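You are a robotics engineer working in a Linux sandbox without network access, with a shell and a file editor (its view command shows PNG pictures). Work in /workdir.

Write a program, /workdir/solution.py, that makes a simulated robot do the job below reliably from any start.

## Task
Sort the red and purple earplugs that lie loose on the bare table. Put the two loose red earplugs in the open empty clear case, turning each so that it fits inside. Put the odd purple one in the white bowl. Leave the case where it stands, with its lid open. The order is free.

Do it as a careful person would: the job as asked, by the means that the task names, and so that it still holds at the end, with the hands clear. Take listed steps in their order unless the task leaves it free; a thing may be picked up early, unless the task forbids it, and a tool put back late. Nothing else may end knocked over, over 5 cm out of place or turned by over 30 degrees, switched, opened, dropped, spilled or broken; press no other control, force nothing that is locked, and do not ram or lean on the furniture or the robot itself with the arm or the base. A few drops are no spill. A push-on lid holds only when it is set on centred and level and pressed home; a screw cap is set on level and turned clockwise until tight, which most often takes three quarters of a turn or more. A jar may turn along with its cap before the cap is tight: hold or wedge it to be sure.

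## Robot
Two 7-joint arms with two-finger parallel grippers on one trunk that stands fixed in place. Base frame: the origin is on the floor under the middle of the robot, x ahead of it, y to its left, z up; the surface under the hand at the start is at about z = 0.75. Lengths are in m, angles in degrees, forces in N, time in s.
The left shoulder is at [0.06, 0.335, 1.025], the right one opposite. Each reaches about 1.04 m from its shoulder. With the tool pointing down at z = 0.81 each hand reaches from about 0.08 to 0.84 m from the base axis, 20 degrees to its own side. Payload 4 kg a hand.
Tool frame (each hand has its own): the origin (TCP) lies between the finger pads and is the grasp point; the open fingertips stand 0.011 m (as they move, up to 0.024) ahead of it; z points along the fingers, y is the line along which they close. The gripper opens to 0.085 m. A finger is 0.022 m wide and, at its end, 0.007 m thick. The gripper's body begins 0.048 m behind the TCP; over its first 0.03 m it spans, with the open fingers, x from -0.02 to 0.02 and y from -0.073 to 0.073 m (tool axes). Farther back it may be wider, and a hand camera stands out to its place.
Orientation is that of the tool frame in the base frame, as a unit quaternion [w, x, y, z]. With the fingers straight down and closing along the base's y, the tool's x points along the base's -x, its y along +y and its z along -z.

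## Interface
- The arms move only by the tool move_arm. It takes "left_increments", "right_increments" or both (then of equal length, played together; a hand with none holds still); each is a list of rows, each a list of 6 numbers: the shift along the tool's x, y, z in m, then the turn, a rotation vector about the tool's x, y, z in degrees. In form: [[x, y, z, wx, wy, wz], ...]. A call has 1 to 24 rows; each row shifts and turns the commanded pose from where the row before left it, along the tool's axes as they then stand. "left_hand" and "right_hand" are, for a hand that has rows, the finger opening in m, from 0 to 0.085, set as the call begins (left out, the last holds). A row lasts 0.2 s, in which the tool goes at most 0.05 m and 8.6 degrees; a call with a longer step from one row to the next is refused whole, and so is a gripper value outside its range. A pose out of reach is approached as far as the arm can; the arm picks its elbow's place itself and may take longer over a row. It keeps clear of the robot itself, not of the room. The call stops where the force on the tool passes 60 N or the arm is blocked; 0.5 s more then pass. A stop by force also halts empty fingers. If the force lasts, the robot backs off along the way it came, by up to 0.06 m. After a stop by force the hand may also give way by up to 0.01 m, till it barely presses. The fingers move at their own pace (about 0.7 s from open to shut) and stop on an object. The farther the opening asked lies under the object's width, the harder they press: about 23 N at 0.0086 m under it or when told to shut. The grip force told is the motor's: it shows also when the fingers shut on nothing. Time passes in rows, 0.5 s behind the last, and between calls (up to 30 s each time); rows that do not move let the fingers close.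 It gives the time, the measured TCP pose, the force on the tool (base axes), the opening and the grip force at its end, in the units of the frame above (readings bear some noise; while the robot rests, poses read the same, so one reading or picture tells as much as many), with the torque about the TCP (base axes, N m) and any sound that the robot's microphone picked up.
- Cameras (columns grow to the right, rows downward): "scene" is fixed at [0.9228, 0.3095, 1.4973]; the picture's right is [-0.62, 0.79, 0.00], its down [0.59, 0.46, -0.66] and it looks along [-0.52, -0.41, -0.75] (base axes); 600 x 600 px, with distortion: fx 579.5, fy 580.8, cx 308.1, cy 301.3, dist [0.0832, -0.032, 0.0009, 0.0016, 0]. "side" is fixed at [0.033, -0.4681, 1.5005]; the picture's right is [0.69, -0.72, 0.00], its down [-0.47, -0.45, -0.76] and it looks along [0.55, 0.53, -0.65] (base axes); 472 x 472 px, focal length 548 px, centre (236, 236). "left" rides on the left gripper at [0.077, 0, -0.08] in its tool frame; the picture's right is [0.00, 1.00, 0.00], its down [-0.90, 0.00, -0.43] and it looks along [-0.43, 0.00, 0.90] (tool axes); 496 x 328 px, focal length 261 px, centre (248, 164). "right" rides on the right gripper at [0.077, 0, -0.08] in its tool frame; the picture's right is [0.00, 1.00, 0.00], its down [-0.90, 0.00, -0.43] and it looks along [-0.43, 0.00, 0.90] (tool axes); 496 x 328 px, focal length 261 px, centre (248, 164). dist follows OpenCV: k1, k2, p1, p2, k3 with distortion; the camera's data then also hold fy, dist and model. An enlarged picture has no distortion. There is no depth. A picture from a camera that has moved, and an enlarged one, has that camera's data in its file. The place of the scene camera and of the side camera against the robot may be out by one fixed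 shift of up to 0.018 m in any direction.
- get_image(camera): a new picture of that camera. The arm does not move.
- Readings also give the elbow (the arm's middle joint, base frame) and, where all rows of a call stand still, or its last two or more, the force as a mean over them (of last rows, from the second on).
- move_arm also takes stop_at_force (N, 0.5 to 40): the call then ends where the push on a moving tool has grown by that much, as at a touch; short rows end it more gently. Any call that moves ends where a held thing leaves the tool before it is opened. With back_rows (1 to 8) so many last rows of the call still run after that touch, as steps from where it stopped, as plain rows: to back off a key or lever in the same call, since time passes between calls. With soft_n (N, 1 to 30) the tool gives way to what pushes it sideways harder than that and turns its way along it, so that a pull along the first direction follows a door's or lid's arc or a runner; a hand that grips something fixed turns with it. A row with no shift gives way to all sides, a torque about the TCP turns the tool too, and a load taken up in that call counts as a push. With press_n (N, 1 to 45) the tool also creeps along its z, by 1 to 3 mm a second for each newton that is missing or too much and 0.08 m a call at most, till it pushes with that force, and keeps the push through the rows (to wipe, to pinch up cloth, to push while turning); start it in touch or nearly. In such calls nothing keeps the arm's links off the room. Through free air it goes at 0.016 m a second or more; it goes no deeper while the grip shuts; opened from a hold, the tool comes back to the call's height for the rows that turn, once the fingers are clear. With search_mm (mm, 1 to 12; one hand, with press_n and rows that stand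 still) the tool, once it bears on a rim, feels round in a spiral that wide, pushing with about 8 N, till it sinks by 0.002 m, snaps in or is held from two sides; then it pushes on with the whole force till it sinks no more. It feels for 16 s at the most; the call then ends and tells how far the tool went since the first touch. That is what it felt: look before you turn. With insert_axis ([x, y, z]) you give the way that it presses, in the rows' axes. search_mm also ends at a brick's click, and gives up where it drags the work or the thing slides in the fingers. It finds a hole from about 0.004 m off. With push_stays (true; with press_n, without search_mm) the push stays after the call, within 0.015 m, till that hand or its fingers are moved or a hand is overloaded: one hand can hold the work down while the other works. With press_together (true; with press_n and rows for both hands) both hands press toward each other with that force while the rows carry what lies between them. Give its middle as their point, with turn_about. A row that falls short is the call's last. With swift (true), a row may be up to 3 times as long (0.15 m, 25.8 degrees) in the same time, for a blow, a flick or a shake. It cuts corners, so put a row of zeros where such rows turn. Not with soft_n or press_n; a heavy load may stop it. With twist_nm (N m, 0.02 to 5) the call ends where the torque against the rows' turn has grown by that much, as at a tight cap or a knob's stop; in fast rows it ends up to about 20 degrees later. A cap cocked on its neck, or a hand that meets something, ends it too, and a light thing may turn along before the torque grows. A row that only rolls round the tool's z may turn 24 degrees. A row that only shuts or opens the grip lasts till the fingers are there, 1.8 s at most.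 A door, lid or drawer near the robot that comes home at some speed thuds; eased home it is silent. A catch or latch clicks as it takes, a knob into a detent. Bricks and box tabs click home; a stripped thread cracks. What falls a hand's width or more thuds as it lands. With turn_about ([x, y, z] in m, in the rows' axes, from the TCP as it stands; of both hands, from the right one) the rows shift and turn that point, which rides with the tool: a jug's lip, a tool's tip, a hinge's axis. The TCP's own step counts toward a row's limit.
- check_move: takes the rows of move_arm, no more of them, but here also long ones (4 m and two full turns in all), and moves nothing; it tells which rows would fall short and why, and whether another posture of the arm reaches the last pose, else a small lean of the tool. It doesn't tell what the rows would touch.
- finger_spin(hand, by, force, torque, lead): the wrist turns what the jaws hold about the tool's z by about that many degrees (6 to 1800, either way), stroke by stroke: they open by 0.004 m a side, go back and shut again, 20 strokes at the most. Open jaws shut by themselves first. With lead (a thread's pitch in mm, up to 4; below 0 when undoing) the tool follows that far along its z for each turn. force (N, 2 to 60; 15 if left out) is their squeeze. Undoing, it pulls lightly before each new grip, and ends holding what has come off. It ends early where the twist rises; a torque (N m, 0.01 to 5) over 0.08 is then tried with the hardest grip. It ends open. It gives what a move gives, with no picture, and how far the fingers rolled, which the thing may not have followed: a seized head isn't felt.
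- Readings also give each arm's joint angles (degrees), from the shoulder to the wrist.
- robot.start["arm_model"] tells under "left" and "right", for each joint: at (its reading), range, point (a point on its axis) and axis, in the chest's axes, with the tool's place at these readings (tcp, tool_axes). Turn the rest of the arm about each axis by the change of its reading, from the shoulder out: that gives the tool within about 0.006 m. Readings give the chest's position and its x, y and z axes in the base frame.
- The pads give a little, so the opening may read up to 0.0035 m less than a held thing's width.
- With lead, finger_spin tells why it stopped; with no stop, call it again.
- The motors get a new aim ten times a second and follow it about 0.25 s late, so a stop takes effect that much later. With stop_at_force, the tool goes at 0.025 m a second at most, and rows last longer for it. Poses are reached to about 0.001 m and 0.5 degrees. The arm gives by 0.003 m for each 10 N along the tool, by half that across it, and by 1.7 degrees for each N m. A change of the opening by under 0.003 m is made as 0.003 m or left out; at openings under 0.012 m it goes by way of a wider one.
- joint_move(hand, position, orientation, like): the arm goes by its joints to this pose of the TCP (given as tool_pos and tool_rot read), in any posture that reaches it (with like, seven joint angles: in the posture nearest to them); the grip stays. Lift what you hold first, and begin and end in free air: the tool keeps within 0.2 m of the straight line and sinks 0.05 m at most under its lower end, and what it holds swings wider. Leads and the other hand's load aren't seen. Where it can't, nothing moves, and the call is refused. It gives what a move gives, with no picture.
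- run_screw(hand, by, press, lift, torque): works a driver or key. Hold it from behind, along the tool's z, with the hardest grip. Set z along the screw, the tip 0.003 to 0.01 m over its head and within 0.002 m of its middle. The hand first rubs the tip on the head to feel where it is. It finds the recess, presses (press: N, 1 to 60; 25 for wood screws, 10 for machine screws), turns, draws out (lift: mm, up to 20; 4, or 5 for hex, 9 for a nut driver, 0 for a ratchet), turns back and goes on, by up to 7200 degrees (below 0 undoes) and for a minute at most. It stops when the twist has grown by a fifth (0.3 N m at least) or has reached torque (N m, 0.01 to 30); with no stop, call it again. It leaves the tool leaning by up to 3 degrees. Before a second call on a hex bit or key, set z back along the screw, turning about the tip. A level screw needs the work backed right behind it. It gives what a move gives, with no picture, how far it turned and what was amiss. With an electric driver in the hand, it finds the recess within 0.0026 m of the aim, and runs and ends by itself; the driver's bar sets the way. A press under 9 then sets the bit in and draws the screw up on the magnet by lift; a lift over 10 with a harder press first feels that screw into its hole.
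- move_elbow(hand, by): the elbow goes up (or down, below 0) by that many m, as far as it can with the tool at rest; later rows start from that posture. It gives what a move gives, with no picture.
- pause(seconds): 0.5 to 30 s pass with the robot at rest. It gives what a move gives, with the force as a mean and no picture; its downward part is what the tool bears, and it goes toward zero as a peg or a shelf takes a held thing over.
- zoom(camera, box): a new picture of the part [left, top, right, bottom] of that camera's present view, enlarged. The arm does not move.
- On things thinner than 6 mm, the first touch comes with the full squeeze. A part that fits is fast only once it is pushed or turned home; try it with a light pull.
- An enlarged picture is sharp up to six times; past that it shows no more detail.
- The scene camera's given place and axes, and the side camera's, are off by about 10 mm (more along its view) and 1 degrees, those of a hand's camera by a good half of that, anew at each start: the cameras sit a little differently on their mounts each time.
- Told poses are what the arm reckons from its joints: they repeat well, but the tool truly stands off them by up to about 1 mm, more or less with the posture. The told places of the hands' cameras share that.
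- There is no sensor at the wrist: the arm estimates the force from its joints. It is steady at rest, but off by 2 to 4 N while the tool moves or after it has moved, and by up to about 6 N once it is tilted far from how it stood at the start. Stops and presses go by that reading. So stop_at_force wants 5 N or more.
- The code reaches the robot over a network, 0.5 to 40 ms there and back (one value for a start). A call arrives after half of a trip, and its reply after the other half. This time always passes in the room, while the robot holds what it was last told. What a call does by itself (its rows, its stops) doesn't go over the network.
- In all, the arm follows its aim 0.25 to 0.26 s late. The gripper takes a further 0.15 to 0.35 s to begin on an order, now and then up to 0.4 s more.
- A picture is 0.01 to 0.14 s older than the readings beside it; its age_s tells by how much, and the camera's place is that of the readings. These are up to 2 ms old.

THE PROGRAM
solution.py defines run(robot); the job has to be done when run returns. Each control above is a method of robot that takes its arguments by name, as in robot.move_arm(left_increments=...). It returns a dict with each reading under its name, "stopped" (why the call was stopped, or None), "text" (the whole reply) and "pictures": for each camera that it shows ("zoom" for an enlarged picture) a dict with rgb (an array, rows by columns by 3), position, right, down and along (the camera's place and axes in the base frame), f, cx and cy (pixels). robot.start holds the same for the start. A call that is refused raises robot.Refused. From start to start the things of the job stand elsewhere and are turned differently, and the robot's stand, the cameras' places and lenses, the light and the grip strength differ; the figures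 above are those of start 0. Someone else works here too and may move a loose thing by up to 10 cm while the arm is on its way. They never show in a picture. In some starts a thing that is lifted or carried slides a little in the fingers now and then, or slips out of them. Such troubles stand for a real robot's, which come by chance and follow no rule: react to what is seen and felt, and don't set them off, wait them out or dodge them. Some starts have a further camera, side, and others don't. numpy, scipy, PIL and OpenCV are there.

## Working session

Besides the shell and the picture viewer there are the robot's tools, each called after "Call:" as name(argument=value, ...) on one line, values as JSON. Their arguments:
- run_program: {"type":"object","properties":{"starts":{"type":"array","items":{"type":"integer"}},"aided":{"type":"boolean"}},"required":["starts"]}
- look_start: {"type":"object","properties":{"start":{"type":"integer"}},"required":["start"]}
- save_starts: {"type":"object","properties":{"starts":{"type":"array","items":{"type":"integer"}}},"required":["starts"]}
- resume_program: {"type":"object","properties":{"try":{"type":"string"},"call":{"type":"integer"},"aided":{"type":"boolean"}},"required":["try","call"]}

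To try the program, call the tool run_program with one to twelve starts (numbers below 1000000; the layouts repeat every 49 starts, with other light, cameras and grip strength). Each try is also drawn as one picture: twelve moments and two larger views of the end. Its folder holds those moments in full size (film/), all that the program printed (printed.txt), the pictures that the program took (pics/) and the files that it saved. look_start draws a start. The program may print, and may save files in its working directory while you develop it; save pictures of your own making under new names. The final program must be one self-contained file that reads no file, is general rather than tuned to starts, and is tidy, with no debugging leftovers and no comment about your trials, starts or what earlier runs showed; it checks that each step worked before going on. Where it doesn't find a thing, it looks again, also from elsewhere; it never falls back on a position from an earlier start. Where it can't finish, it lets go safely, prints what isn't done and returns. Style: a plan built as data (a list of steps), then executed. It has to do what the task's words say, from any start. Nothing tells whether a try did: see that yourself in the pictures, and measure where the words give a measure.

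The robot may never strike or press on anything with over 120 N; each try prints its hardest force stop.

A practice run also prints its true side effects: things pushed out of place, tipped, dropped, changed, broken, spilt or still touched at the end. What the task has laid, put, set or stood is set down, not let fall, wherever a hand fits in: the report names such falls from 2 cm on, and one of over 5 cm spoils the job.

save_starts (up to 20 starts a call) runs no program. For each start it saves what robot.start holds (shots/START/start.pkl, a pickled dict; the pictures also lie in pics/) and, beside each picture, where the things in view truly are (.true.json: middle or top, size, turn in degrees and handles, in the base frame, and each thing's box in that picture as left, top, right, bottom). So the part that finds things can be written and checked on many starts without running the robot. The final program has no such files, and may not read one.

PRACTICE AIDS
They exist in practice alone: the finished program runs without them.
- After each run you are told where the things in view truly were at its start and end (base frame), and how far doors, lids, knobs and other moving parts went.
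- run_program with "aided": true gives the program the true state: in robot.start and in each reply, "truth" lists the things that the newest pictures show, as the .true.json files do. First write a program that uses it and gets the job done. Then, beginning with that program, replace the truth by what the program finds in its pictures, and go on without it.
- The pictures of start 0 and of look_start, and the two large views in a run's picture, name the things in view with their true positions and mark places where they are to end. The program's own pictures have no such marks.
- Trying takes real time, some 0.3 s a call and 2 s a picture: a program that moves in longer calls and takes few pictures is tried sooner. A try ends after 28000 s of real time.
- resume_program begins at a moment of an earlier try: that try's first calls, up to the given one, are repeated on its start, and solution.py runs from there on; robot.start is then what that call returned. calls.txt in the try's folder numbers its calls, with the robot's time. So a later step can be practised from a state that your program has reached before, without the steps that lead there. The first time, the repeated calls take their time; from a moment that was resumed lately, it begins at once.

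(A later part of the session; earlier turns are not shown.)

Call:
run_program(starts=[12,14,15,16,17,19,20,22,23,25,26,28])

```text
start 12: the program ran to its end; ended at 213 s after 117 calls; force stops 0; side effects: none; picture: runs/014_start12/film.png
truly, at the start (base frame, m): earplug middle [0.775, -0.038, 0.755], turned 161.0 degrees; spare case middle [0.677, -0.053, 0.755], turned 11.0 degrees; earplug middle [0.682, 0.184, 0.755], turned 29.0 degrees; earplug middle [0.71, 0.102, 0.755], turned -107.0 degrees; bowl middle [0.531, 0.031, 0.773], turned 25.0 degrees; sorting tray middle [0.58, 0.23, 0.761], turned -88.0 degrees; spare zip bag middle [0.577, 0.503, 0.751]; earplug middle [0.755, 0.241, 0.76]; earplug middle [0.766, 0.286, 0.76]; earplug middle [0.764, 0.195, 0.76]; case lid middle [0.694, -0.163, 0.784], turned to -0.0 degrees (shut 0.0, open 170.0); case lid middle [0.695, -0.2, 0.784], turned to -0.0 degrees (shut 0.0, open 170.0); earplug middle [0.689, -0.202, 0.775], turned -79.0 degrees; kitchen scale tare button middle [0.729, 0.445, 0.769], slid to -0.0 (shut 0.0, open 0.002); earplug middle [0.694, -0.17, 0.775], turned 3.0 degrees; earplug middle [0.693, -0.156, 0.775], turned -177.0 degrees
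truly, at the end (base frame, m): earplug middle [0.684, -0.053, 0.757], turned 102.0 degrees; spare case middle [0.677, -0.053, 0.755], turned 11.0 degrees; earplug middle [0.67, -0.053, 0.757], turned -79.0 degrees; earplug middle [0.528, 0.032, 0.762], turned 147.0 degrees; bowl middle [0.531, 0.031, 0.773], turned 25.0 degrees; jar lid middle [0.63, -0.5, 0.859], turned 180.0 degrees; spare zip bag middle [0.577, 0.503, 0.751]; knobbed jar middle [0.63, -0.5, 0.8], turned 180.0 degrees; sorting tray middle [0.58, 0.23, 0.761], turned -88.0 degrees
truly, parts that move: case lid turns from 0 (shut) to 170 (open) degrees: -0 at the start, -0 to -0 on the way, -0 at the end; case lid turns from 0 (shut) to 170 (open) degrees: -0 at the start, -0 to -0 on the way, -0 at the end; kitchen scale tare button slides from 0 (shut) to 2 (open) mm: -0 at the start, -0 to -0 on the way, -0 at the end; case lid turns from 0 (shut) to 170 (open) degrees: -0 at the start, -0 to -0 on the way, -0 at the end; case lid turns from 0 (shut) to 170 (open) degrees: 145.3 at the start, 145.3 to 145.4 on the way, 145.4 at the end; case lid turns from 0 (shut) to 170 (open) degrees: 145.3 at the start, 145.3 to 145.4 on the way, 145.4 at the end; case lid turns from 0 (shut) to 170 (open) degrees: -0 at the start, -0 to -0 on the way, -0 at the end; case lid turns from 0 (shut) to 170 (open) degrees: -0 at the start, -0 to -0 on the way, -0 at the end
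done: the purple earplug in the white bowl
done: the first red earplug in the case
done: the second red earplug in the case
done: the purple earplug still in the white bowl

start 14: the program ran to its end; ended at 209 s after 117 calls; force stops 0; side effects: none; picture: runs/014_start14/film.png
truly, at the start (base frame, m): earplug middle [0.679, -0.057, 0.755], turned -169.0 degrees; spare case middle [0.594, 0.015, 0.755], turned -159.0 degrees; earplug middle [0.678, 0.251, 0.755], turned -51.0 degrees; earplug middle [0.528, 0.124, 0.755], turned -27.0 degrees; bowl middle [0.549, -0.09, 0.773], turned -82.0 degrees; sorting tray middle [0.58, 0.28, 0.761], turned -88.0 degrees; earplug middle [0.755, 0.291, 0.76]; earplug middle [0.764, 0.245, 0.76]; case lid middle [0.607, -0.018, 0.767], turned to 145.3 degrees (shut 0.0, open 170.0); case lid middle [0.695, -0.15, 0.784], turned to -0.0 degrees (shut 0.0, open 170.0); earplug middle [0.766, 0.336, 0.76]; earplug middle [0.689, -0.152, 0.775], turned -79.0 degrees; case lid middle [0.694, -0.113, 0.784], turned to -0.0 degrees (shut 0.0, open 170.0); sorting tray middle [0.78, 0.28, 0.761], turned -93.0 degrees; earplug middle [0.694, -0.12, 0.775], turned 3.0 degrees; earplug case middle [0.695, -0.15, 0.773], turned -172.0 degrees
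truly, at the end (base frame, m): earplug middle [0.588, 0.01, 0.757], turned 110.0 degrees; spare case middle [0.594, 0.015, 0.755], turned -159.0 degrees; earplug middle [0.599, 0.019, 0.757], turned -66.0 degrees; earplug middle [0.548, -0.089, 0.762], turned -40.0 degrees; bowl middle [0.549, -0.09, 0.773], turned -82.0 degrees; jar lid middle [0.63, -0.45, 0.859], turned 180.0 degrees; spare zip bag middle [0.577, 0.553, 0.751]; knobbed jar middle [0.63, -0.45, 0.8], turned 180.0 degrees; sorting tray middle [0.58, 0.28, 0.761], turned -88.0 degrees
truly, parts that move: case lid turns from 0 (shut) to 170 (open) degrees: 145.3 at the start, 145.3 to 145.3 on the way, 145.3 at the end; case lid turns from 0 (shut) to 170 (open) degrees: -0 at the start, -0 to -0 on the way, -0 at the end; case lid turns from 0 (shut) to 170 (open) degrees: -0 at the start, -0 to -0 on the way, -0 at the end; case lid turns from 0 (shut) to 170 (open) degrees: -0 at the start, -0 to -0 on the way, -0 at the end; case lid turns from 0 (shut) to 170 (open) degrees: 145.3 at the start, 145.3 to 145.3 on the way, 145.3 at the end; case lid turns from 0 (shut) to 170 (open) degrees: -0 at the start, -0 to -0 on the way, -0 at the end; case lid turns from 0 (shut) to 170 (open) degrees: -0 at the start, -0 to -0 on the way, -0 at the end; case lid turns from 0 (shut) to 170 (open) degrees: -0 at the start, -0 to -0 on the way, -0 at the end
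done: the purple earplug in the white bowl
done: the first red earplug in the case
done: the second red earplug in the case
done: the purple earplug still in the white bowl

start 15: the program ran to its end; ended at 307 s after 157 calls; force stops 0; side effects: none; picture: runs/014_start15/film.png
truly, at the start (base frame, m): earplug middle [0.489, -0.006, 0.755], turned -98.0 degrees; spare case middle [0.72, 0.023, 0.755], turned -135.0 degrees; earplug middle [0.726, 0.176, 0.755], turned 0.0 degrees; earplug middle [0.479, 0.237, 0.755], turned -86.0 degrees; bowl middle [0.528, 0.108, 0.773], turned -124.0 degrees; sorting tray middle [0.58, 0.33, 0.761], turned -88.0 degrees; case lid middle [0.695, -0.1, 0.784], turned to -0.0 degrees (shut 0.0, open 170.0); earplug middle [0.689, -0.102, 0.775], turned -79.0 degrees; case lid middle [0.694, -0.063, 0.784], turned to -0.0 degrees (shut 0.0, open 170.0); earplug middle [0.694, -0.07, 0.775], turned 3.0 degrees; earplug case middle [0.695, -0.1, 0.773], turned -172.0 degrees; earplug middle [0.702, -0.099, 0.775], turned 101.0 degrees; earplug middle [0.693, -0.056, 0.775], turned -177.0 degrees; jar lid middle [0.63, -0.4, 0.859], turned 180.0 degrees; earplug case middle [0.694, -0.063, 0.773], turned -90.0 degrees; case lid middle [0.697, -0.138, 0.766], turned to -0.0 degrees (shut 0.0, open 170.0)
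truly, at the end (base frame, m): earplug middle [0.723, 0.024, 0.757], turned 135.0 degrees; spare case middle [0.718, 0.022, 0.755], turned -132.0 degrees; earplug middle [0.71, 0.016, 0.757], turned -43.0 degrees; earplug middle [0.526, 0.108, 0.762], turned -27.0 degrees; bowl middle [0.528, 0.108, 0.773], turned -124.0 degrees; spare zip bag middle [0.577, 0.603, 0.751]; sorting tray middle [0.58, 0.33, 0.761], turned -88.0 degrees
truly, parts that move: case lid turns from 0 (shut) to 170 (open) degrees: -0 at the start, -0 to -0 on the way, -0 at the end; case lid turns from 0 (shut) to 170 (open) degrees: -0 at the start, -0 to -0 on the way, -0 at the end; case lid turns from 0 (shut) to 170 (open) degrees: -0 at the start, -0 to -0 on the way, -0 at the end; case lid turns from 0 (shut) to 170 (open) degrees: 145.3 at the start, -0 to 145.3 on the way, 145.3 at the end; case lid turns from 0 (shut) to 170 (open) degrees: -0 at the start, -0 to -0 on the way, -0 at the end; case lid turns from 0 (shut) to 170 (open) degrees: 145.3 at the start, 145.3 to 145.3 on the way, 145.3 at the end; case lid turns from 0 (shut) to 170 (open) degrees: -0 at the start, -0 to -0 on the way, -0 at the end; case lid turns from 0 (shut) to 170 (open) degrees: -0 at the start, -0 to -0 on the way, -0 at the end
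done: the purple earplug in the white bowl
done: the first red earplug in the case
done: the second red earplug in the case
done: the purple earplug still in the white bowl

start 16: the program ran to its end; ended at 228 s after 123 calls; force stops 0; side effects: none; picture: runs/014_start16/film.png
truly, at the start (base frame, m): earplug middle [0.597, -0.106, 0.755], turned 30.0 degrees; spare case middle [0.471, -0.165, 0.755], turned 53.0 degrees; earplug middle [0.486, 0.115, 0.755], turned -79.0 degrees; earplug middle [0.489, 0.193, 0.755], turned 166.0 degrees; bowl middle [0.561, -0.271, 0.773], turned -96.0 degrees; case lid middle [0.442, -0.144, 0.767], turned to 145.3 degrees (shut 0.0, open 170.0); jar lid middle [0.63, -0.45, 0.859], turned 180.0 degrees; case lid middle [0.695, -0.15, 0.784], turned to -0.0 degrees (shut 0.0, open 170.0); earplug middle [0.689, -0.152, 0.775], turned -79.0 degrees; knobbed jar middle [0.63, -0.45, 0.8], turned 180.0 degrees; case lid middle [0.697, -0.187, 0.766], turned to -0.0 degrees (shut 0.0, open 170.0); earplug case middle [0.695, -0.15, 0.773], turned -172.0 degrees; earplug middle [0.691, -0.189, 0.758], turned -80.0 degrees; earplug middle [0.702, -0.149, 0.775], turned 101.0 degrees; case lid middle [0.694, -0.113, 0.784], turned to -0.0 degrees (shut 0.0, open 170.0); earplug middle [0.694, -0.12, 0.775], turned 3.0 degrees
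truly, at the end (base frame, m): earplug middle [0.475, -0.158, 0.757], turned -37.0 degrees; spare case middle [0.471, -0.165, 0.755], turned 53.0 degrees; earplug middle [0.466, -0.17, 0.757], turned -37.0 degrees; earplug middle [0.56, -0.271, 0.762], turned -173.0 degrees; bowl middle [0.561, -0.271, 0.773], turned -96.0 degrees; jar lid middle [0.63, -0.45, 0.859], turned 180.0 degrees; knobbed jar middle [0.63, -0.45, 0.8], turned 180.0 degrees; sorting tray middle [0.58, 0.28, 0.761], turned -88.0 degrees; case lid middle [0.442, -0.144, 0.767], turned to 145.4 degrees (shut 0.0, open 170.0)
truly, parts that move: case lid turns from 0 (shut) to 170 (open) degrees: 145.3 at the start, 145.3 to 145.4 on the way, 145.4 at the end; case lid turns from 0 (shut) to 170 (open) degrees: -0 at the start, -0 to -0 on the way, -0 at the end; case lid turns from 0 (shut) to 170 (open) degrees: -0 at the start, -0 to -0 on the way, -0 at the end; case lid turns from 0 (shut) to 170 (open) degrees: -0 at the start, -0 to -0 on the way, -0 at the end; case lid turns from 0 (shut) to 170 (open) degrees: 145.3 at the start, 145.3 to 145.4 on the way, 145.4 at the end; kitchen scale tare button slides from 0 (shut) to 2 (open) mm: -0 at the start, -0 to -0 on the way, -0 at the end; case lid turns from 0 (shut) to 170 (open) degrees: -0 at the start, -0 to -0 on the way, -0 at the end; case lid turns from 0 (shut) to 170 (open) degrees: -0 at the start, -0 to -0 on the way, -0 at the end
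done: the purple earplug in the white bowl
done: the first red earplug in the case
done: the second red earplug in the case
done: the purple earplug still in the white bowl

start 17: the program ran to its end; ended at 218 s after 117 calls; force stops 0; side effects: none; picture: runs/014_start17/film.png
truly, at the start (base frame, m): earplug middle [0.861, -0.061, 0.755], turned -28.0 degrees; spare case middle [0.477, 0.059, 0.755], turned 162.0 degrees; earplug middle [0.509, 0.117, 0.755], turned 80.0 degrees; earplug middle [0.476, 0.189, 0.755], turned 165.0 degrees; bowl middle [0.477, -0.091, 0.773], turned 19.0 degrees; case lid middle [0.466, 0.025, 0.767], turned to 145.3 degrees (shut 0.0, open 170.0); case lid middle [0.696, -0.15, 0.784], turned to -0.0 degrees (shut 0.0, open 170.0); case lid middle [0.694, -0.113, 0.784], turned to -0.0 degrees (shut 0.0, open 170.0); earplug middle [0.689, -0.152, 0.775], turned -79.0 degrees; sorting tray middle [0.58, 0.28, 0.761], turned -88.0 degrees; earplug middle [0.694, -0.119, 0.775], turned 3.0 degrees; earplug middle [0.693, -0.106, 0.775], turned -177.0 degrees; earplug case middle [0.696, -0.15, 0.773], turned -172.0 degrees; earplug case middle [0.694, -0.113, 0.773], turned -90.0 degrees; earplug middle [0.702, -0.148, 0.775], turned 101.0 degrees; case lid middle [0.695, -0.146, 0.766], turned to -0.0 degrees (shut 0.0, open 170.0)
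truly, at the end (base frame, m): earplug middle [0.483, 0.054, 0.757], turned 73.0 degrees; spare case middle [0.477, 0.059, 0.755], turned 162.0 degrees; earplug middle [0.47, 0.06, 0.757], turned 71.0 degrees; earplug middle [0.481, -0.09, 0.762], turned 135.0 degrees; bowl middle [0.477, -0.091, 0.773], turned 19.0 degrees; jar lid middle [0.63, -0.45, 0.859], turned 180.0 degrees; spare zip bag middle [0.577, 0.553, 0.751]; knobbed jar middle [0.63, -0.45, 0.8], turned 180.0 degrees; sorting tray middle [0.58, 0.28, 0.761], turned -88.0 degrees; kitchen scale tare button middle [0.729, 0.495, 0.769], slid to -0.0 (shut 0.0, open 0.002)
truly, parts that move: case lid turns from 0 (shut) to 170 (open) degrees: 145.3 at the start, 145.3 to 145.4 on the way, 145.4 at the end; case lid turns from 0 (shut) to 170 (open) degrees: -0 at the start, -0 to -0 on the way, -0 at the end; case lid turns from 0 (shut) to 170 (open) degrees: -0 at the start, -0 to -0 on the way, -0 at the end; case lid turns from 0 (shut) to 170 (open) degrees: -0 at the start, -0 to -0 on the way, -0 at the end; kitchen scale tare button slides from 0 (shut) to 2 (open) mm: -0 at the start, -0 to -0 on the way, -0 at the end; case lid turns from 0 (shut) to 170 (open) degrees: 145.3 at the start, 145.3 to 145.4 on the way, 145.4 at the end; case lid turns from 0 (shut) to 170 (open) degrees: -0 at the start, -0 to -0 on the way, -0 at the end; case lid turns from 0 (shut) to 170 (open) degrees: -0 at the start, -0 to -0 on the way, -0 at the end
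done: the purple earplug in the white bowl
done: the first red earplug in the case
done: the second red earplug in the case
done: the purple earplug still in the white bowl

start 19: the program ran to its end; ended at 213 s after 117 calls; force stops 0; side effects: none; picture: runs/014_start19/film.png
truly, at the start (base frame, m): earplug middle [0.775, -0.005, 0.755], turned -51.0 degrees; spare case middle [0.601, 0.04, 0.755], turned 84.0 degrees; earplug middle [0.539, 0.121, 0.755], turned 114.0 degrees; earplug middle [0.733, 0.151, 0.755], turned 170.0 degrees; bowl middle [0.535, -0.109, 0.773], turned -123.0 degrees; sorting tray middle [0.58, 0.28, 0.761], turned -88.0 degrees; case lid middle [0.566, 0.044, 0.767], turned to 145.3 degrees (shut 0.0, open 170.0); jar lid middle [0.63, -0.45, 0.859], turned 180.0 degrees; case lid middle [0.696, -0.15, 0.784], turned to -0.0 degrees (shut 0.0, open 170.0); earplug middle [0.689, -0.152, 0.775], turned -79.0 degrees; case lid middle [0.697, -0.187, 0.766], turned to -0.0 degrees (shut 0.0, open 170.0); earplug case middle [0.696, -0.15, 0.773], turned -172.0 degrees; case lid middle [0.694, -0.113, 0.784], turned to -0.0 degrees (shut 0.0, open 170.0); earplug middle [0.702, -0.148, 0.775], turned 101.0 degrees; earplug middle [0.691, -0.189, 0.758], turned -80.0 degrees; earplug middle [0.694, -0.119, 0.775], turned 3.0 degrees
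truly, at the end (base frame, m): earplug middle [0.598, 0.034, 0.757], turned -4.0 degrees; spare case middle [0.601, 0.04, 0.755], turned 84.0 degrees; earplug middle [0.603, 0.047, 0.757], turned 174.0 degrees; earplug middle [0.535, -0.107, 0.762], turned 136.0 degrees; bowl middle [0.535, -0.109, 0.773], turned -123.0 degrees; jar lid middle [0.63, -0.45, 0.859], turned 180.0 degrees; knobbed jar middle [0.63, -0.45, 0.8], turned 180.0 degrees; sorting tray middle [0.58, 0.28, 0.761], turned -88.0 degrees
truly, parts that move: case lid turns from 0 (shut) to 170 (open) degrees: 145.3 at the start, 145.3 to 145.3 on the way, 145.3 at the end; case lid turns from 0 (shut) to 170 (open) degrees: -0 at the start, -0 to -0 on the way, -0 at the end; case lid turns from 0 (shut) to 170 (open) degrees: -0 at the start, -0 to -0 on the way, -0 at the end; case lid turns from 0 (shut) to 170 (open) degrees: -0 at the start, -0 to -0 on the way, -0 at the end; case lid turns from 0 (shut) to 170 (open) degrees: -0 at the start, -0 to -0 on the way, -0 at the end; kitchen scale tare button slides from 0 (shut) to 2 (open) mm: -0 at the start, -0 to -0 on the way, -0 at the end; case lid turns from 0 (shut) to 170 (open) degrees: 145.3 at the start, 145.3 to 145.3 on the way, 145.3 at the end; case lid turns from 0 (shut) to 170 (open) degrees: -0 at the start, -0 to -0 on the way, -0 at the end
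done: the purple earplug in the white bowl
done: the first red earplug in the case
done: the second red earplug in the case
done: the purple earplug still in the white bowl

start 20: the program ran to its end; ended at 222 s after 118 calls; force stops 0; side effects: none; picture: runs/014_start20/film.png
truly, at the start (base frame, m): earplug middle [0.678, 0.005, 0.755], turned 154.0 degrees; spare case middle [0.535, -0.013, 0.755], turned 36.0 degrees; earplug middle [0.786, 0.115, 0.755], turned 124.0 degrees; earplug middle [0.476, 0.323, 0.755], turned 98.0 degrees; bowl middle [0.477, -0.266, 0.773], turned -119.0 degrees; jar lid middle [0.63, -0.45, 0.859], turned 180.0 degrees; case lid middle [0.695, -0.15, 0.784], turned to -0.0 degrees (shut 0.0, open 170.0); earplug middle [0.689, -0.152, 0.775], turned -79.0 degrees; case lid middle [0.694, -0.113, 0.784], turned to -0.0 degrees (shut 0.0, open 170.0); earplug case middle [0.695, -0.15, 0.773], turned -172.0 degrees; earplug middle [0.702, -0.149, 0.775], turned 101.0 degrees; case lid middle [0.697, -0.187, 0.766], turned to -0.0 degrees (shut 0.0, open 170.0); earplug middle [0.694, -0.12, 0.775], turned 3.0 degrees; earplug middle [0.691, -0.189, 0.758], turned -80.0 degrees; case lid middle [0.695, -0.146, 0.766], turned to -0.0 degrees (shut 0.0, open 170.0); earplug middle [0.693, -0.106, 0.775], turned -177.0 degrees
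truly, at the end (base frame, m): earplug middle [0.544, -0.01, 0.757], turned 126.0 degrees; spare case middle [0.535, -0.013, 0.755], turned 36.0 degrees; earplug middle [0.532, -0.019, 0.757], turned 126.0 degrees; earplug middle [0.477, -0.268, 0.762], turned 123.0 degrees; bowl middle [0.477, -0.266, 0.773], turned -119.0 degrees; jar lid middle [0.63, -0.45, 0.859], turned 180.0 degrees; spare zip bag middle [0.577, 0.553, 0.751]; knobbed jar middle [0.63, -0.45, 0.8], turned 180.0 degrees; sorting tray middle [0.58, 0.28, 0.761], turned -88.0 degrees
truly, parts that move: case lid turns from 0 (shut) to 170 (open) degrees: -0 at the start, -0 to -0 on the way, -0 at the end; case lid turns from 0 (shut) to 170 (open) degrees: -0 at the start, -0 to -0 on the way, -0 at the end; case lid turns from 0 (shut) to 170 (open) degrees: -0 at the start, -0 to -0 on the way, -0 at the end; case lid turns from 0 (shut) to 170 (open) degrees: -0 at the start, -0 to -0 on the way, -0 at the end; case lid turns from 0 (shut) to 170 (open) degrees: 145.3 at the start, -0 to 145.3 on the way, 145.3 at the end; case lid turns from 0 (shut) to 170 (open) degrees: 145.3 at the start, 145.3 to 145.3 on the way, 145.3 at the end; case lid turns from 0 (shut) to 170 (open) degrees: -0 at the start, -0 to -0 on the way, -0 at the end; case lid turns from 0 (shut) to 170 (open) degrees: -0 at the start, -0 to -0 on the way, -0 at the end
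done: the purple earplug in the white bowl
done: the first red earplug in the case
done: the second red earplug in the case
done: the purple earplug still in the white bowl

start 22: the program ran to its end; ended at 291 s after 153 calls; force stops 0; side effects: none; picture: runs/014_start22/film.png
truly, at the start (base frame, m): earplug middle [0.814, -0.005, 0.755], turned 55.0 degrees; spare case middle [0.541, -0.06, 0.755], turned 16.0 degrees; earplug middle [0.762, 0.099, 0.755], turned -132.0 degrees; earplug middle [0.582, 0.061, 0.755], turned 105.0 degrees; bowl middle [0.522, -0.349, 0.773], turned -163.0 degrees; sorting tray middle [0.58, 0.23, 0.761], turned -88.0 degrees; case lid middle [0.531, -0.026, 0.767], turned to 145.3 degrees (shut 0.0, open 170.0); case lid middle [0.695, -0.2, 0.784], turned to -0.0 degrees (shut 0.0, open 170.0); case lid middle [0.694, -0.163, 0.784], turned to -0.0 degrees (shut 0.0, open 170.0); earplug middle [0.689, -0.202, 0.775], turned -79.0 degrees; earplug middle [0.694, -0.17, 0.775], turned 3.0 degrees; earplug middle [0.693, -0.156, 0.775], turned -177.0 degrees; earplug case middle [0.695, -0.2, 0.773], turned -172.0 degrees; earplug case middle [0.694, -0.163, 0.773], turned -90.0 degrees; earplug middle [0.702, -0.199, 0.775], turned 101.0 degrees; jar lid middle [0.63, -0.5, 0.859], turned 180.0 degrees
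truly, at the end (base frame, m): earplug middle [0.548, -0.055, 0.757], turned -74.0 degrees; spare case middle [0.541, -0.06, 0.755], turned 16.0 degrees; earplug middle [0.536, -0.065, 0.757], turned 104.0 degrees; earplug middle [0.522, -0.35, 0.762], turned 177.0 degrees; bowl middle [0.522, -0.349, 0.773], turned -163.0 degrees; jar lid middle [0.63, -0.5, 0.859], turned 180.0 degrees; spare zip bag middle [0.577, 0.503, 0.751]; knobbed jar middle [0.63, -0.5, 0.8], turned 180.0 degrees; sorting tray middle [0.58, 0.23, 0.761], turned -88.0 degrees
truly, parts that move: case lid turns from 0 (shut) to 170 (open) degrees: 145.3 at the start, 145.3 to 145.3 on the way, 145.3 at the end; case lid turns from 0 (shut) to 170 (open) degrees: -0 at the start, -0 to -0 on the way, -0 at the end; case lid turns from 0 (shut) to 170 (open) degrees: -0 at the start, -0 to -0 on the way, -0 at the end; kitchen scale tare button slides from 0 (shut) to 2 (open) mm: -0 at the start, -0 to -0 on the way, -0 at the end; case lid turns from 0 (shut) to 170 (open) degrees: -0 at the start, -0 to -0 on the way, -0 at the end; case lid turns from 0 (shut) to 170 (open) degrees: 145.3 at the start, -0 to 145.3 on the way, 145.3 at the end; case lid turns from 0 (shut) to 170 (open) degrees: -0 at the start, -0 to -0 on the way, -0 at the end; case lid turns from 0 (shut) to 170 (open) degrees: -0 at the start, -0 to -0 on the way, -0 at the end
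done: the purple earplug in the white bowl
done: the first red earplug in the case
done: the second red earplug in the case
done: the purple earplug still in the white bowl

start 23: the program ran to its end; ended at 209 s after 117 calls; force stops 0; side effects: none; picture: runs/014_start23/film.png
truly, at the start (base frame, m): earplug middle [0.706, -0.081, 0.755], turned -46.0 degrees; spare case middle [0.768, 0.033, 0.755], turned 22.0 degrees; earplug middle [0.519, 0.092, 0.755], turned -21.0 degrees; earplug middle [0.58, 0.072, 0.755], turned 59.0 degrees; bowl middle [0.542, -0.17, 0.773], turned -124.0 degrees; sorting tray middle [0.58, 0.23, 0.761], turned -88.0 degrees; case lid middle [0.695, -0.2, 0.784], turned to -0.0 degrees (shut 0.0, open 170.0); case lid middle [0.694, -0.163, 0.784], turned to -0.0 degrees (shut 0.0, open 170.0); earplug middle [0.689, -0.202, 0.775], turned -79.0 degrees; earplug middle [0.694, -0.17, 0.775], turned 3.0 degrees; earplug middle [0.693, -0.156, 0.775], turned -177.0 degrees; earplug case middle [0.695, -0.2, 0.773], turned -172.0 degrees; earplug case middle [0.694, -0.163, 0.773], turned -90.0 degrees; earplug middle [0.702, -0.199, 0.775], turned 101.0 degrees; case lid middle [0.695, -0.196, 0.766], turned to -0.0 degrees (shut 0.0, open 170.0); jar lid middle [0.63, -0.5, 0.859], turned 180.0 degrees
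truly, at the end (base frame, m): earplug middle [0.776, 0.039, 0.757], turned -70.0 degrees; spare case middle [0.768, 0.033, 0.755], turned 22.0 degrees; earplug middle [0.761, 0.033, 0.757], turned -67.0 degrees; earplug middle [0.537, -0.17, 0.762], turned -48.0 degrees; bowl middle [0.542, -0.17, 0.773], turned -124.0 degrees; spare zip bag middle [0.577, 0.503, 0.751]; sorting tray middle [0.58, 0.23, 0.761], turned -88.0 degrees; kitchen scale tare button middle [0.729, 0.445, 0.769], slid to -0.0 (shut 0.0, open 0.002)
truly, parts that move: case lid turns from 0 (shut) to 170 (open) degrees: -0 at the start, -0 to -0 on the way, -0 at the end; case lid turns from 0 (shut) to 170 (open) degrees: -0 at the start, -0 to -0 on the way, -0 at the end; case lid turns from 0 (shut) to 170 (open) degrees: -0 at the start, -0 to -0 on the way, -0 at the end; kitchen scale tare button slides from 0 (shut) to 2 (open) mm: -0 at the start, -0 to -0 on the way, -0 at the end; case lid turns from 0 (shut) to 170 (open) degrees: 145.3 at the start, 145.3 to 145.4 on the way, 145.4 at the end; case lid turns from 0 (shut) to 170 (open) degrees: -0 at the start, -0 to -0 on the way, -0 at the end; case lid turns from 0 (shut) to 170 (open) degrees: 145.3 at the start, 145.3 to 145.3 on the way, 145.3 at the end; case lid turns from 0 (shut) to 170 (open) degrees: -0 at the start, -0 to -0 on the way, -0 at the end
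done: the purple earplug in the white bowl
done: the first red earplug in the case
done: the second red earplug in the case
done: the purple earplug still in the white bowl

start 25: the program ran to its end; ended at 221 s after 117 calls; force stops 0; side effects: none; picture: runs/014_start25/film.png
truly, at the start (base frame, m): earplug middle [0.541, 0.036, 0.755], turned -25.0 degrees; spare case middle [0.702, -0.023, 0.755], turned 152.0 degrees; earplug middle [0.71, 0.101, 0.755], turned 62.0 degrees; earplug middle [0.776, 0.092, 0.755], turned 95.0 degrees; bowl middle [0.534, -0.167, 0.773], turned 144.0 degrees; case lid middle [0.696, -0.2, 0.784], turned to -0.0 degrees (shut 0.0, open 170.0); earplug middle [0.689, -0.202, 0.775], turned -79.0 degrees; case lid middle [0.694, -0.163, 0.784], turned to -0.0 degrees (shut 0.0, open 170.0); earplug case middle [0.696, -0.2, 0.773], turned -172.0 degrees; earplug middle [0.702, -0.198, 0.775], turned 101.0 degrees; case lid middle [0.697, -0.237, 0.766], turned to -0.0 degrees (shut 0.0, open 170.0); earplug middle [0.694, -0.169, 0.775], turned 3.0 degrees; earplug middle [0.691, -0.239, 0.758], turned -80.0 degrees; case lid middle [0.695, -0.196, 0.766], turned to -0.0 degrees (shut 0.0, open 170.0); jar lid middle [0.63, -0.5, 0.859], turned 180.0 degrees; earplug middle [0.693, -0.156, 0.775], turned -177.0 degrees
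truly, at the end (base frame, m): earplug middle [0.694, -0.02, 0.757], turned 63.0 degrees; spare case middle [0.702, -0.023, 0.755], turned 152.0 degrees; earplug middle [0.707, -0.029, 0.757], turned 65.0 degrees; earplug middle [0.536, -0.169, 0.762], turned 133.0 degrees; bowl middle [0.534, -0.167, 0.773], turned 144.0 degrees; jar lid middle [0.63, -0.5, 0.859], turned 180.0 degrees; spare zip bag middle [0.577, 0.503, 0.751]; knobbed jar middle [0.63, -0.5, 0.8], turned 180.0 degrees; sorting tray middle [0.58, 0.23, 0.761], turned -88.0 degrees
truly, parts that move: case lid turns from 0 (shut) to 170 (open) degrees: -0 at the start, -0 to -0 on the way, -0 at the end; case lid turns from 0 (shut) to 170 (open) degrees: -0 at the start, -0 to -0 on the way, -0 at the end; case lid turns from 0 (shut) to 170 (open) degrees: -0 at the start, -0 to -0 on the way, -0 at the end; case lid turns from 0 (shut) to 170 (open) degrees: -0 at the start, -0 to -0 on the way, -0 at the end; case lid turns from 0 (shut) to 170 (open) degrees: 145.3 at the start, 145.3 to 145.4 on the way, 145.4 at the end; case lid turns from 0 (shut) to 170 (open) degrees: 145.3 at the start, 145.3 to 145.3 on the way, 145.3 at the end; case lid turns from 0 (shut) to 170 (open) degrees: -0 at the start, -0 to -0 on the way, -0 at the end; case lid turns from 0 (shut) to 170 (open) degrees: -0 at the start, -0 to -0 on the way, -0 at the end
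done: the purple earplug in the white bowl
done: the first red earplug in the case
done: the second red earplug in the case
done: the purple earplug still in the white bowl

start 26: the program ran to its end; ended at 252 s after 135 calls; force stops 0; side effects: none; picture: runs/014_start26/film.png
truly, at the start (base frame, m): earplug middle [0.79, -0.063, 0.755], turned -100.0 degrees; spare case middle [0.751, -0.011, 0.755], turned 20.0 degrees; earplug middle [0.631, 0.095, 0.755], turned -94.0 degrees; earplug middle [0.525, 0.229, 0.755], turned 77.0 degrees; bowl middle [0.599, -0.202, 0.773], turned -143.0 degrees; sorting tray middle [0.63, 0.23, 0.761], turned -88.0 degrees; spare zip bag middle [0.627, 0.503, 0.751]; earplug middle [0.805, 0.241, 0.76]; case lid middle [0.744, -0.163, 0.784], turned to -0.0 degrees (shut 0.0, open 170.0); case lid middle [0.745, -0.2, 0.784], turned to -0.0 degrees (shut 0.0, open 170.0); earplug middle [0.739, -0.202, 0.775], turned -79.0 degrees; earplug middle [0.744, -0.17, 0.775], turned 3.0 degrees; earplug middle [0.816, 0.286, 0.76]; earplug middle [0.814, 0.195, 0.76]; earplug middle [0.743, -0.156, 0.775], turned -177.0 degrees; case lid middle [0.739, 0.022, 0.767], turned to 145.3 degrees (shut 0.0, open 170.0)
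truly, at the end (base frame, m): earplug middle [0.747, -0.004, 0.757], turned -161.0 degrees; spare case middle [0.751, -0.011, 0.755], turned 20.0 degrees; earplug middle [0.755, -0.016, 0.757], turned -163.0 degrees; earplug middle [0.596, -0.204, 0.762], turned -46.0 degrees; bowl middle [0.599, -0.202, 0.773], turned -143.0 degrees; jar lid middle [0.68, -0.5, 0.859], turned 180.0 degrees; knobbed jar middle [0.68, -0.5, 0.8], turned 180.0 degrees; sorting tray middle [0.63, 0.23, 0.761], turned -88.0 degrees
truly, parts that move: case lid turns from 0 (shut) to 170 (open) degrees: -0 at the start, -0 to -0 on the way, -0 at the end; case lid turns from 0 (shut) to 170 (open) degrees: -0 at the start, -0 to -0 on the way, -0 at the end; case lid turns from 0 (shut) to 170 (open) degrees: 145.3 at the start, 145.3 to 145.4 on the way, 145.4 at the end; case lid turns from 0 (shut) to 170 (open) degrees: -0 at the start, -0 to -0 on the way, -0 at the end; case lid turns from 0 (shut) to 170 (open) degrees: 145.3 at the start, 145.3 to 145.4 on the way, 145.4 at the end; case lid turns from 0 (shut) to 170 (open) degrees: -0 at the start, -0 to -0 on the way, -0 at the end; case lid turns from 0 (shut) to 170 (open) degrees: -0 at the start, -0 to -0 on the way, -0 at the end; case lid turns from 0 (shut) to 170 (open) degrees: -0 at the start, -0 to -0 on the way, -0 at the end
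done: the purple earplug in the white bowl
done: the first red earplug in the case
done: the second red earplug in the case
done: the purple earplug still in the white bowl

start 28: the program ran to its end; ended at 204 s after 117 calls; force stops 0; side effects: none; picture: runs/014_start28/film.png
truly, at the start (base frame, m): earplug middle [0.713, 0.034, 0.755], turned -7.0 degrees; spare case middle [0.62, 0.024, 0.755], turned 71.0 degrees; earplug middle [0.783, 0.163, 0.755], turned 31.0 degrees; earplug middle [0.671, 0.26, 0.755], turned 2.0 degrees; bowl middle [0.537, -0.085, 0.773], turned 165.0 degrees; sorting tray middle [0.58, 0.28, 0.761], turned -88.0 degrees; case lid middle [0.586, 0.035, 0.767], turned to 145.3 degrees (shut 0.0, open 170.0); case lid middle [0.694, -0.113, 0.784], turned to -0.0 degrees (shut 0.0, open 170.0); case lid middle [0.695, -0.15, 0.784], turned to -0.0 degrees (shut 0.0, open 170.0); earplug middle [0.689, -0.152, 0.775], turned -79.0 degrees; earplug middle [0.694, -0.12, 0.775], turned 3.0 degrees; earplug middle [0.693, -0.106, 0.775], turned -177.0 degrees; earplug case middle [0.694, -0.113, 0.773], turned -90.0 degrees; earplug case middle [0.695, -0.15, 0.773], turned -172.0 degrees; case lid middle [0.694, -0.109, 0.766], turned to -0.0 degrees (shut 0.0, open 170.0); earplug middle [0.686, -0.111, 0.758], turned -81.0 degrees
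truly, at the end (base frame, m): earplug middle [0.622, 0.031, 0.757], turned -20.0 degrees; spare case middle [0.62, 0.024, 0.755], turned 71.0 degrees; earplug middle [0.616, 0.021, 0.757], turned -20.0 degrees; earplug middle [0.537, -0.086, 0.762], turned -41.0 degrees; bowl middle [0.537, -0.085, 0.773], turned 165.0 degrees; jar lid middle [0.63, -0.45, 0.859], turned 180.0 degrees; spare zip bag middle [0.577, 0.553, 0.751]; knobbed jar middle [0.63, -0.45, 0.8], turned 180.0 degrees; sorting tray middle [0.58, 0.28, 0.761], turned -88.0 degrees
truly, parts that move: case lid turns from 0 (shut) to 170 (open) degrees: 145.3 at the start, 145.3 to 145.4 on the way, 145.4 at the end; case lid turns from 0 (shut) to 170 (open) degrees: -0 at the start, -0 to -0 on the way, -0 at the end; case lid turns from 0 (shut) to 170 (open) degrees: -0 at the start, -0 to -0 on the way, -0 at the end; case lid turns from 0 (shut) to 170 (open) degrees: -0 at the start, -0 to -0 on the way, -0 at the end; kitchen scale tare button slides from 0 (shut) to 2 (open) mm: -0 at the start, -0 to -0 on the way, -0 at the end; case lid turns from 0 (shut) to 170 (open) degrees: 145.3 at the start, 145.3 to 145.4 on the way, 145.4 at the end; case lid turns from 0 (shut) to 170 (open) degrees: -0 at the start, -0 to -0 on the way, -0 at the end; case lid turns from 0 (shut) to 170 (open) degrees: -0 at the start, -0 to -0 on the way, -0 at the end
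done: the purple earplug in the white bowl
done: the first red earplug in the case
done: the second red earplug in the case
done: the purple earplug still in the white bowl
```

```bash
cd /workdir; cat runs/014_start15/log.txt | cut -c1-260; for s in 12 14 16 17 19 20 22 23 25 26 28; do echo == $s; grep -E "push|PRINT (the|no)|STOPPED|slot" runs/014_start$s/log.txt | cut -c1-200; done
```

```text
[6 t17 c8] leads {red: [[0.745 0.2   0.755], [0.509 0.018 0.756]], purple: [[0.499 0.263 0.755]], case: [[0.74  0.045 0.761], [ 0.747 -0.006  0.761]], bowl: [[0.548 0.13  0.756]]}
[8 t26 c8] found [Plug(p [474.8 240.2 755.5] yaw 93 pitch 0 doubt 0.0)]
[22 t44 c10] calibration left [ 3.29  2.24 -9.4  -0.67 -0.28  0.16  4.64 -4.07] [0.06 0.12 0.2  0.06 0.61 0.68 0.11]
[24 t48 c10] bowl [0.528 0.106 0.756] 0.8171
[24 t48 c10] in bowl [] []
[31 t57 c11] plugs purple [1.16 1.11] misfit 0.17 [Plug(p [479.5 234.7 755.7] yaw -84 pitch 7 doubt 0.0)] top [-1.2]
[31 t57 c12] grip Grip(Pose([479.5 234.7 751.7] yaw -84 lean [0. 0.]) open 0.022 held Plug(p [ 0.   0.  -3.8] yaw 0 pitch 0 doubt 0.0) sq True cost 2.3) plug Plug(p [479.5 234.7 755.5] yaw -84 pitch 0 doubt 0.0)
[35 t66 c12] last look [-0.317  0.692  0.   ]
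[37 t71 c12] at grip [-0.458  0.778  0.   ] None
[38 t72 c12] shut 0.007 0.0084 11.2
[42 t77 c12] bowl again [ 2. -2.  0.] 0.6401
[44 t82 c12] release Pose([528.  106.  761.9] yaw -26 lean [0. 0.]) [-0.547 -0.385 -0.6  ] 0.0084 None
[48 t87 c12] bowl [0.528 0.106 0.756] 0.7941
[48 t87 c12] in bowl [Plug(p [525.1 107.2 762. ] yaw 154 pitch 0 doubt 1.0)] [0]
[50 t89 c12] found [Plug(r [488.4  -6.1 755.5] yaw 69 pitch 0 doubt 0.0), Plug(r [724.4 173.5 755.5] yaw -180 pitch 0 doubt 0.0)]
[52 t93 c16] case guesses [Case([720.3  20.3] yaw -46.2 s 0.043), Case([742.4  -5. ] yaw 128.9 s 0.025), Case([720.   20.5] yaw 45.1 s 0.021)]
[56 t101 c21] case Case([719.2  20. ] yaw -45.4 s 0.125) Case([719.7  20.2] yaw -45.8 s 0.090) [0.07, 0.08, 0.1, 0.18]
[63 t117 c22] plugs red [1.17 1.16] misfit 0.16 [Plug(r [725.8 173.  756.4] yaw -0 pitch 0 doubt 0.0)] top [-0.7]
[63 t117 c22] grip Grip(Pose([725.8 173.  751.7] yaw -0 lean [0. 0.]) open 0.022 held Plug(r [ 0.   0.  -3.8] yaw 0 pitch 0 doubt 0.0) sq True cost 1.6) plug Plug(r [725.8 173.  755.5] yaw -0 pitch 0 doubt 0.0)
[66 t121 c22] last look [ 0.157 -0.17   0.   ]
[68 t126 c22] at grip [ 0.32 -0.14  1.5 ] None
[69 t128 c22] shut 0.007 0.0084 10.6
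[73 t132 c23] case again [-0.239 -0.17   0.   ] -0.0311 0.125
[78 t137 c23] release Pose([714.   14.5 763. ] yaw -46 lean [ 2. -2.]) [-0.34 -0.24  1.26] 0.0084 None
[84 t145 c27] case Case([715.9  19.1] yaw -43.4 s 0.092) Case([716.4  18.9] yaw -43.7 s 0.076) [0.07, 0.08, 0.1, 0.15]
[84 t145 c28] plugs red [1.17 1.16] misfit 0.12 [Plug(r [709.5  13.1 757.8] yaw -47 pitch 0 doubt 0.0)] top [0.8]
[84 t145 c29] slot 3.374 [0.35 5.49] -3.632
[86 t154 c29] found [Plug(r [488.5  -6.8 755.5] yaw 81 pitch 0 doubt 0.0)]
[93 t164 c31] plugs red [1.19 1.15] misfit 0.18 [Plug(r [488.1  -8.1 754.8] yaw -95 pitch 10 doubt 0.0)] top [-1.9]
[93 t164 c32] grip Grip(Pose([488.1  -8.1 751.7] yaw 85 lean [0. 0.]) open 0.022 held Plug(r [ 0.   0.  -3.8] yaw -180 pitch 0 doubt 0.0) sq True cost 2.1) plug Plug(r [488.1  -8.1 755.5] yaw -95 pitch 0 doubt 0.0)
[96 t169 c32] last look [-0.448 -0.54   0.   ]
[98 t174 c32] at grip [-0.434 -0.445  0.6  ] None
[99 t175 c32] shut 0.007 0.0084 10.1
[103 t182 c32] case again [0.019 0.288 0.   ] 0.7687 0.09006
[108 t187 c32] release Pose([720.3  22.9 764.8] yaw -47 lean [ 2. -2.]) [-0.287  0.159 -0.345] 0.0084 None
[114 t195 c38] case Case([715.   17.9] yaw -41.1 s 0.087) Case([715.5  17.6] yaw -41.8 s 0.067) [0.08, 0.11, 0.15, 0.16]
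[116 t203 c39] case guesses [Case([716.   17.3] yaw -41.2 s 0.029), Case([740.3  -4.7] yaw 137.5 s 0.027), Case([740.3  -4.9] yaw 48.4 s 0.016)]
[120 t211 c43] case Case([714.8  17.9] yaw -40.3 s 0.091) Case([715.6  18.4] yaw -42.2 s 0.068) [0.08, 0.09, 0.16, 0.17]
[122 t218 c44] case guesses [Case([740.2  -5.7] yaw 133.5 s 0.018), Case([740.   -5.4] yaw -133.0 s 0.012), Case([739.8  -5.7] yaw 46.7 s 0.012)]
[126 t226 c49] case Case([715.1  17.8] yaw -40.3 s 0.081) Case([715.3  18.6] yaw -42.1 s 0.080) [0.1, 0.12, 0.16, 0.17]
[126 t226 c53] plugs red [2.21 2.43] misfit 0.3 [Plug(r [708.6  10.9 760.3] yaw -43 pitch -2 doubt 0.0), Plug(r [720.   20.4 759.7] yaw 135 pitch 5 doubt 0.0)] top [3.6, 2.7]
[126 t226 c54] slot 1.468 [-0.46 -7.99] -3.317
[132 t247 c55] push Pose([682.   16.1 762.8] yaw -41 lean [0. 0.]) [4.65 2.31 0.  ] 0.2779 None
[136 t254 c56] push Pose([710.4  13.5 763.6] yaw -41 lean [ 3. -3.]) [0. 0. 0.] 1.921 None
[141 t261 c60] case Case([717.4  19.6] yaw -42.2 s 0.096) Case([717.5  20.4] yaw -42.8 s 0.068) [0.08, 0.09, 0.16, 0.17]
[143 t268 c62] case guesses [Case([742.6  -3.2] yaw 137.1 s 0.029), Case([718.2  19.3] yaw -41.8 s 0.026), Case([742.6  -3.2] yaw -43.1 s 0.017)]
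[147 t276 c66] case Case([718.8  18.6] yaw -41.8 s 0.080) Case([719.8  18.6] yaw -43.9 s 0.066) [0.09, 0.11, 0.16, 0.17]
[149 t283 c68] case guesses [Case([718.5  19.4] yaw -42.3 s 0.025), Case([742.5  -4.4] yaw 133.1 s 0.020), Case([741.8  -4.4] yaw 47.2 s 0.013)]
[153 t291 c72] case Case([717.5  19.9] yaw -42.2 s 0.091) Case([717.9  19.7] yaw -42.6 s 0.073) [0.09, 0.11, 0.15, 0.16]
[153 t291 c76] plugs red [2.4  2.38] misfit 0.16 [Plug(r [710.   13.4 758.1] yaw -43 pitch 0 doubt 0.0), Plug(r [722.2  22.1 758.2] yaw 135 pitch -2 doubt 0.0)] top [1.1, 1.5]
[155 t302 c76] bowl [0.528 0.106 0.756] 0.7996
[155 t302 c76] in bowl [Plug(p [525.6 107.6 762. ] yaw 154 pitch 0 doubt 1.0)] [0]
[157 t307 c76] PRINT done: the purple earplug in the white bowl
[157 t307 c76] PRINT done: the first red earplug in the case
[157 t307 c76] PRINT done: the second red earplug in the case
[157 t307 c76] PRINT done: the purple earplug still in the white bowl
== 12
[83 t147 c28] slot 2.359 [ 0.07 -7.  ] 0.5757
== 14
[83 t144 c25] slot 2.652 [-0.04  7.  ] 0.2941
== 16
[85 t150 c25] slot 3.048 [0.07 6.5 ] -0.6361
== 17
[83 t146 c27] slot 2.528 [0.02 7.  ] -0.1548
== 19
[83 t145 c26] slot 3.015 [0.01 6.5 ] -0.1028
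== 20
[84 t153 c27] slot 3.424 [0.06 6.  ] -0.5921
== 22
[86 t160 c28] slot 3.051 [0.06 6.5 ] -0.5481
[140 t262 c41] push Pose([541.7 -84.6 762.8] yaw 16 lean [0. 0.]) [-1.28  4.49  0.  ] 0.8992 None
[144 t268 c42] push Pose([536.8 -67.2 762.8] yaw 16 lean [0. 0.]) [0. 0. 0.] 0.8051 None
== 23
[83 t144 c25] slot 2.232 [ 0.02 -7.5 ] 0.1554
== 25
[83 t154 c28] slot 3.024 [-0.17  6.  ] 1.671
== 26
[99 t178 c30] slot 3.354 [-6.    0.15] 88.59
== 28
[83 t142 c26] slot 2.91 [-0.13  6.5 ] 1.123
```

View /workdir/runs/014_start15/film.png

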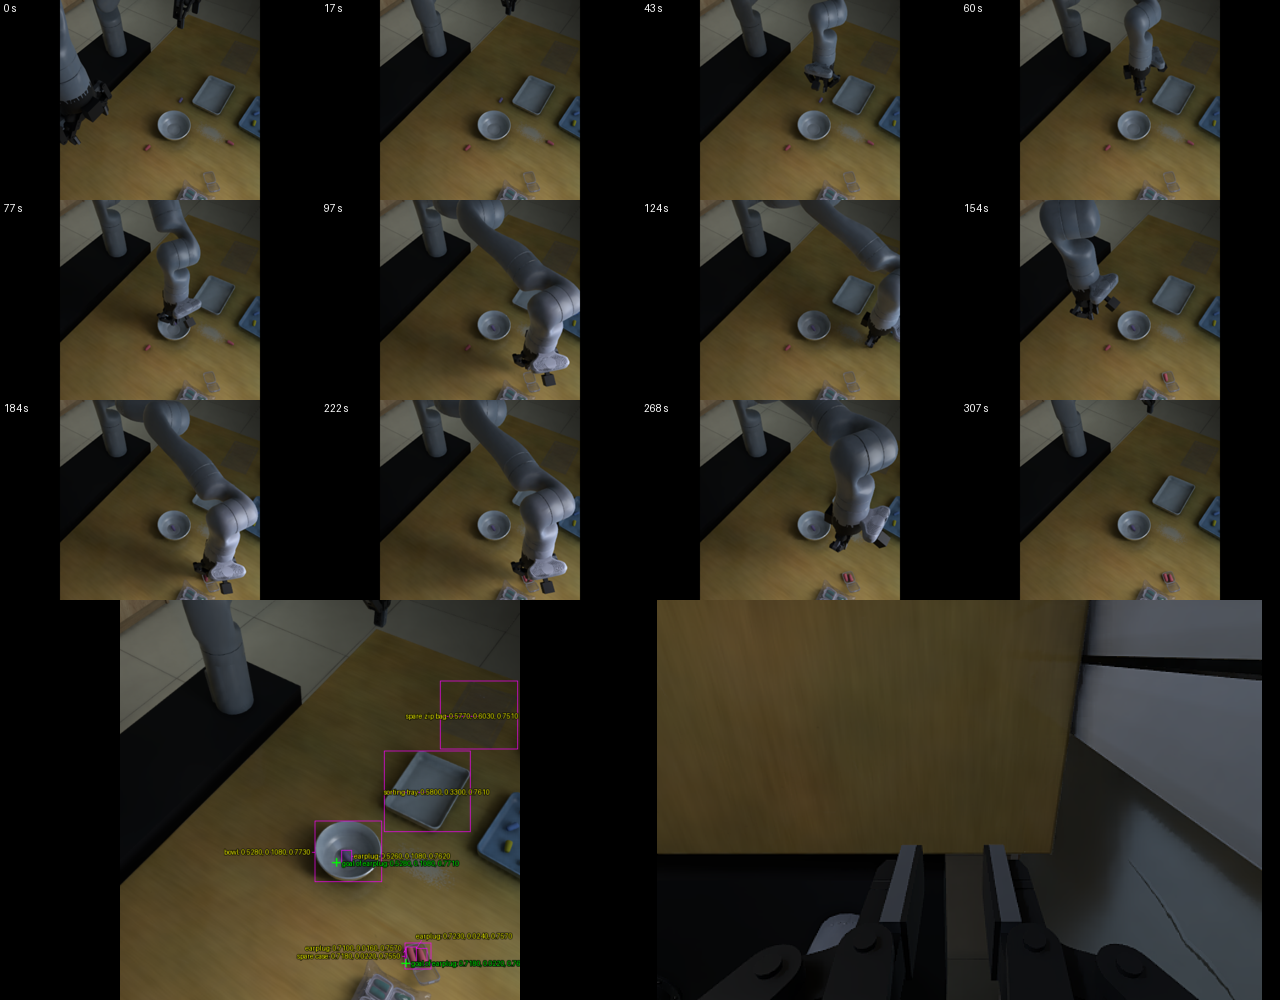

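```bash
cd /workdir && ls runs/014_start15 runs/014_start15/pics | head -60; cat runs/014_start15/printed.txt; ls shots | tr '\n' ' '; ls shots/15 shots/15/pics; head -c 1200 shots/15/pics/000_scene.true.json
```

```text
runs/014_start15:
calls.txt
film
film.png
keep.pkl
log.txt
pics
printed.txt
solution.py

runs/014_start15/pics:
000_left.json
000_left.png
000_right.json
000_right.png
000_scene.json
000_scene.png
000_side.json
000_side.png
007_scene.json
007_scene.png
008_side.json
008_side.png
011_left.json
011_left.png
013_zoom.json
013_zoom.png
015_zoom.json
015_zoom.png
018_zoom.json
018_zoom.png
020_zoom.json
020_zoom.png
022_zoom.json
022_zoom.png
025_zoom.json
025_zoom.png
027_zoom.json
027_zoom.png
029_left.json
029_left.png
033_left.json
033_left.png
036_zoom.json
036_zoom.png
038_zoom.json
038_zoom.png
044_zoom.json
044_zoom.png
050_zoom.json
050_zoom.png
053_left.json
053_left.png
060_left.json
060_left.png
063_left.json
063_left.png
065_left.json
065_left.png
068_zoom.json
done: the purple earplug in the white bowl
done: the first red earplug in the case
done: the second red earplug in the case
done: the purple earplug still in the white bowl
0 1 10 11 12 13 14 15 16 17 18 19 2 20 21 22 23 24 25 26 27 28 29 3 4 5 6 7 8 9 shots/15:
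pics
start.pkl

shots/15/pics:
000_left.json
000_left.png
000_left.true.json
000_right.json
000_right.png
000_right.true.json
000_scene.json
000_scene.png
000_scene.true.json
000_side.json
000_side.png
000_side.true.json
{"time_s": 0.0, "things": [{"name": "earplug", "centre": [0.489, -0.006, 0.755], "size": [0.024, 0.011, 0.011], "yaw": -98.0, "tilt": 1, "foot_top_z": [0.75, 0.761], "box": [253, 433, 272, 452]}, {"name": "spare case", "centre": [0.72, 0.023, 0.755], "size": [0.035, 0.035, 0.01], "yaw": -135.0, "tilt": 0, "foot_top_z": [0.75, 0.761], "box": [429, 514, 468, 553]}, {"name": "earplug", "centre": [0.726, 0.176, 0.755], "size": [0.024, 0.011, 0.011], "yaw": 0.0, "tilt": 1, "foot_top_z": [0.75, 0.761], "box": [501, 419, 522, 436]}, {"name": "earplug", "centre": [0.479, 0.237, 0.755], "size": [0.024, 0.011, 0.011], "yaw": -86.0, "tilt": 1, "foot_top_z": [0.75, 0.761], "box": [355, 292, 369, 309]}, {"name": "bowl", "centre": [0.528, 0.108, 0.773], "size": [0.12, 0.117, 0.046], "yaw": -124.0, "tilt": 0, "foot_top_z": [0.75, 0.796], "box": [292, 331, 392, 422]}, {"name": "sorting tray", "centre": [0.58, 0.33, 0.761], "size": [0.17, 0.12, 0.022], "yaw": -88.0, "tilt": 0, "foot_top_z": [0.75, 0.772], "box": [396, 226, 525, 347]}, {"name": "case lid", "centre": [0.695, -0.1, 0.784], "handles": [[0.693, -0.082, 0.78]], "moves": "turns", "axis": [0.99, 0.14, 0.0], "pivot": [0.698, -0.118, 0.778],
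```

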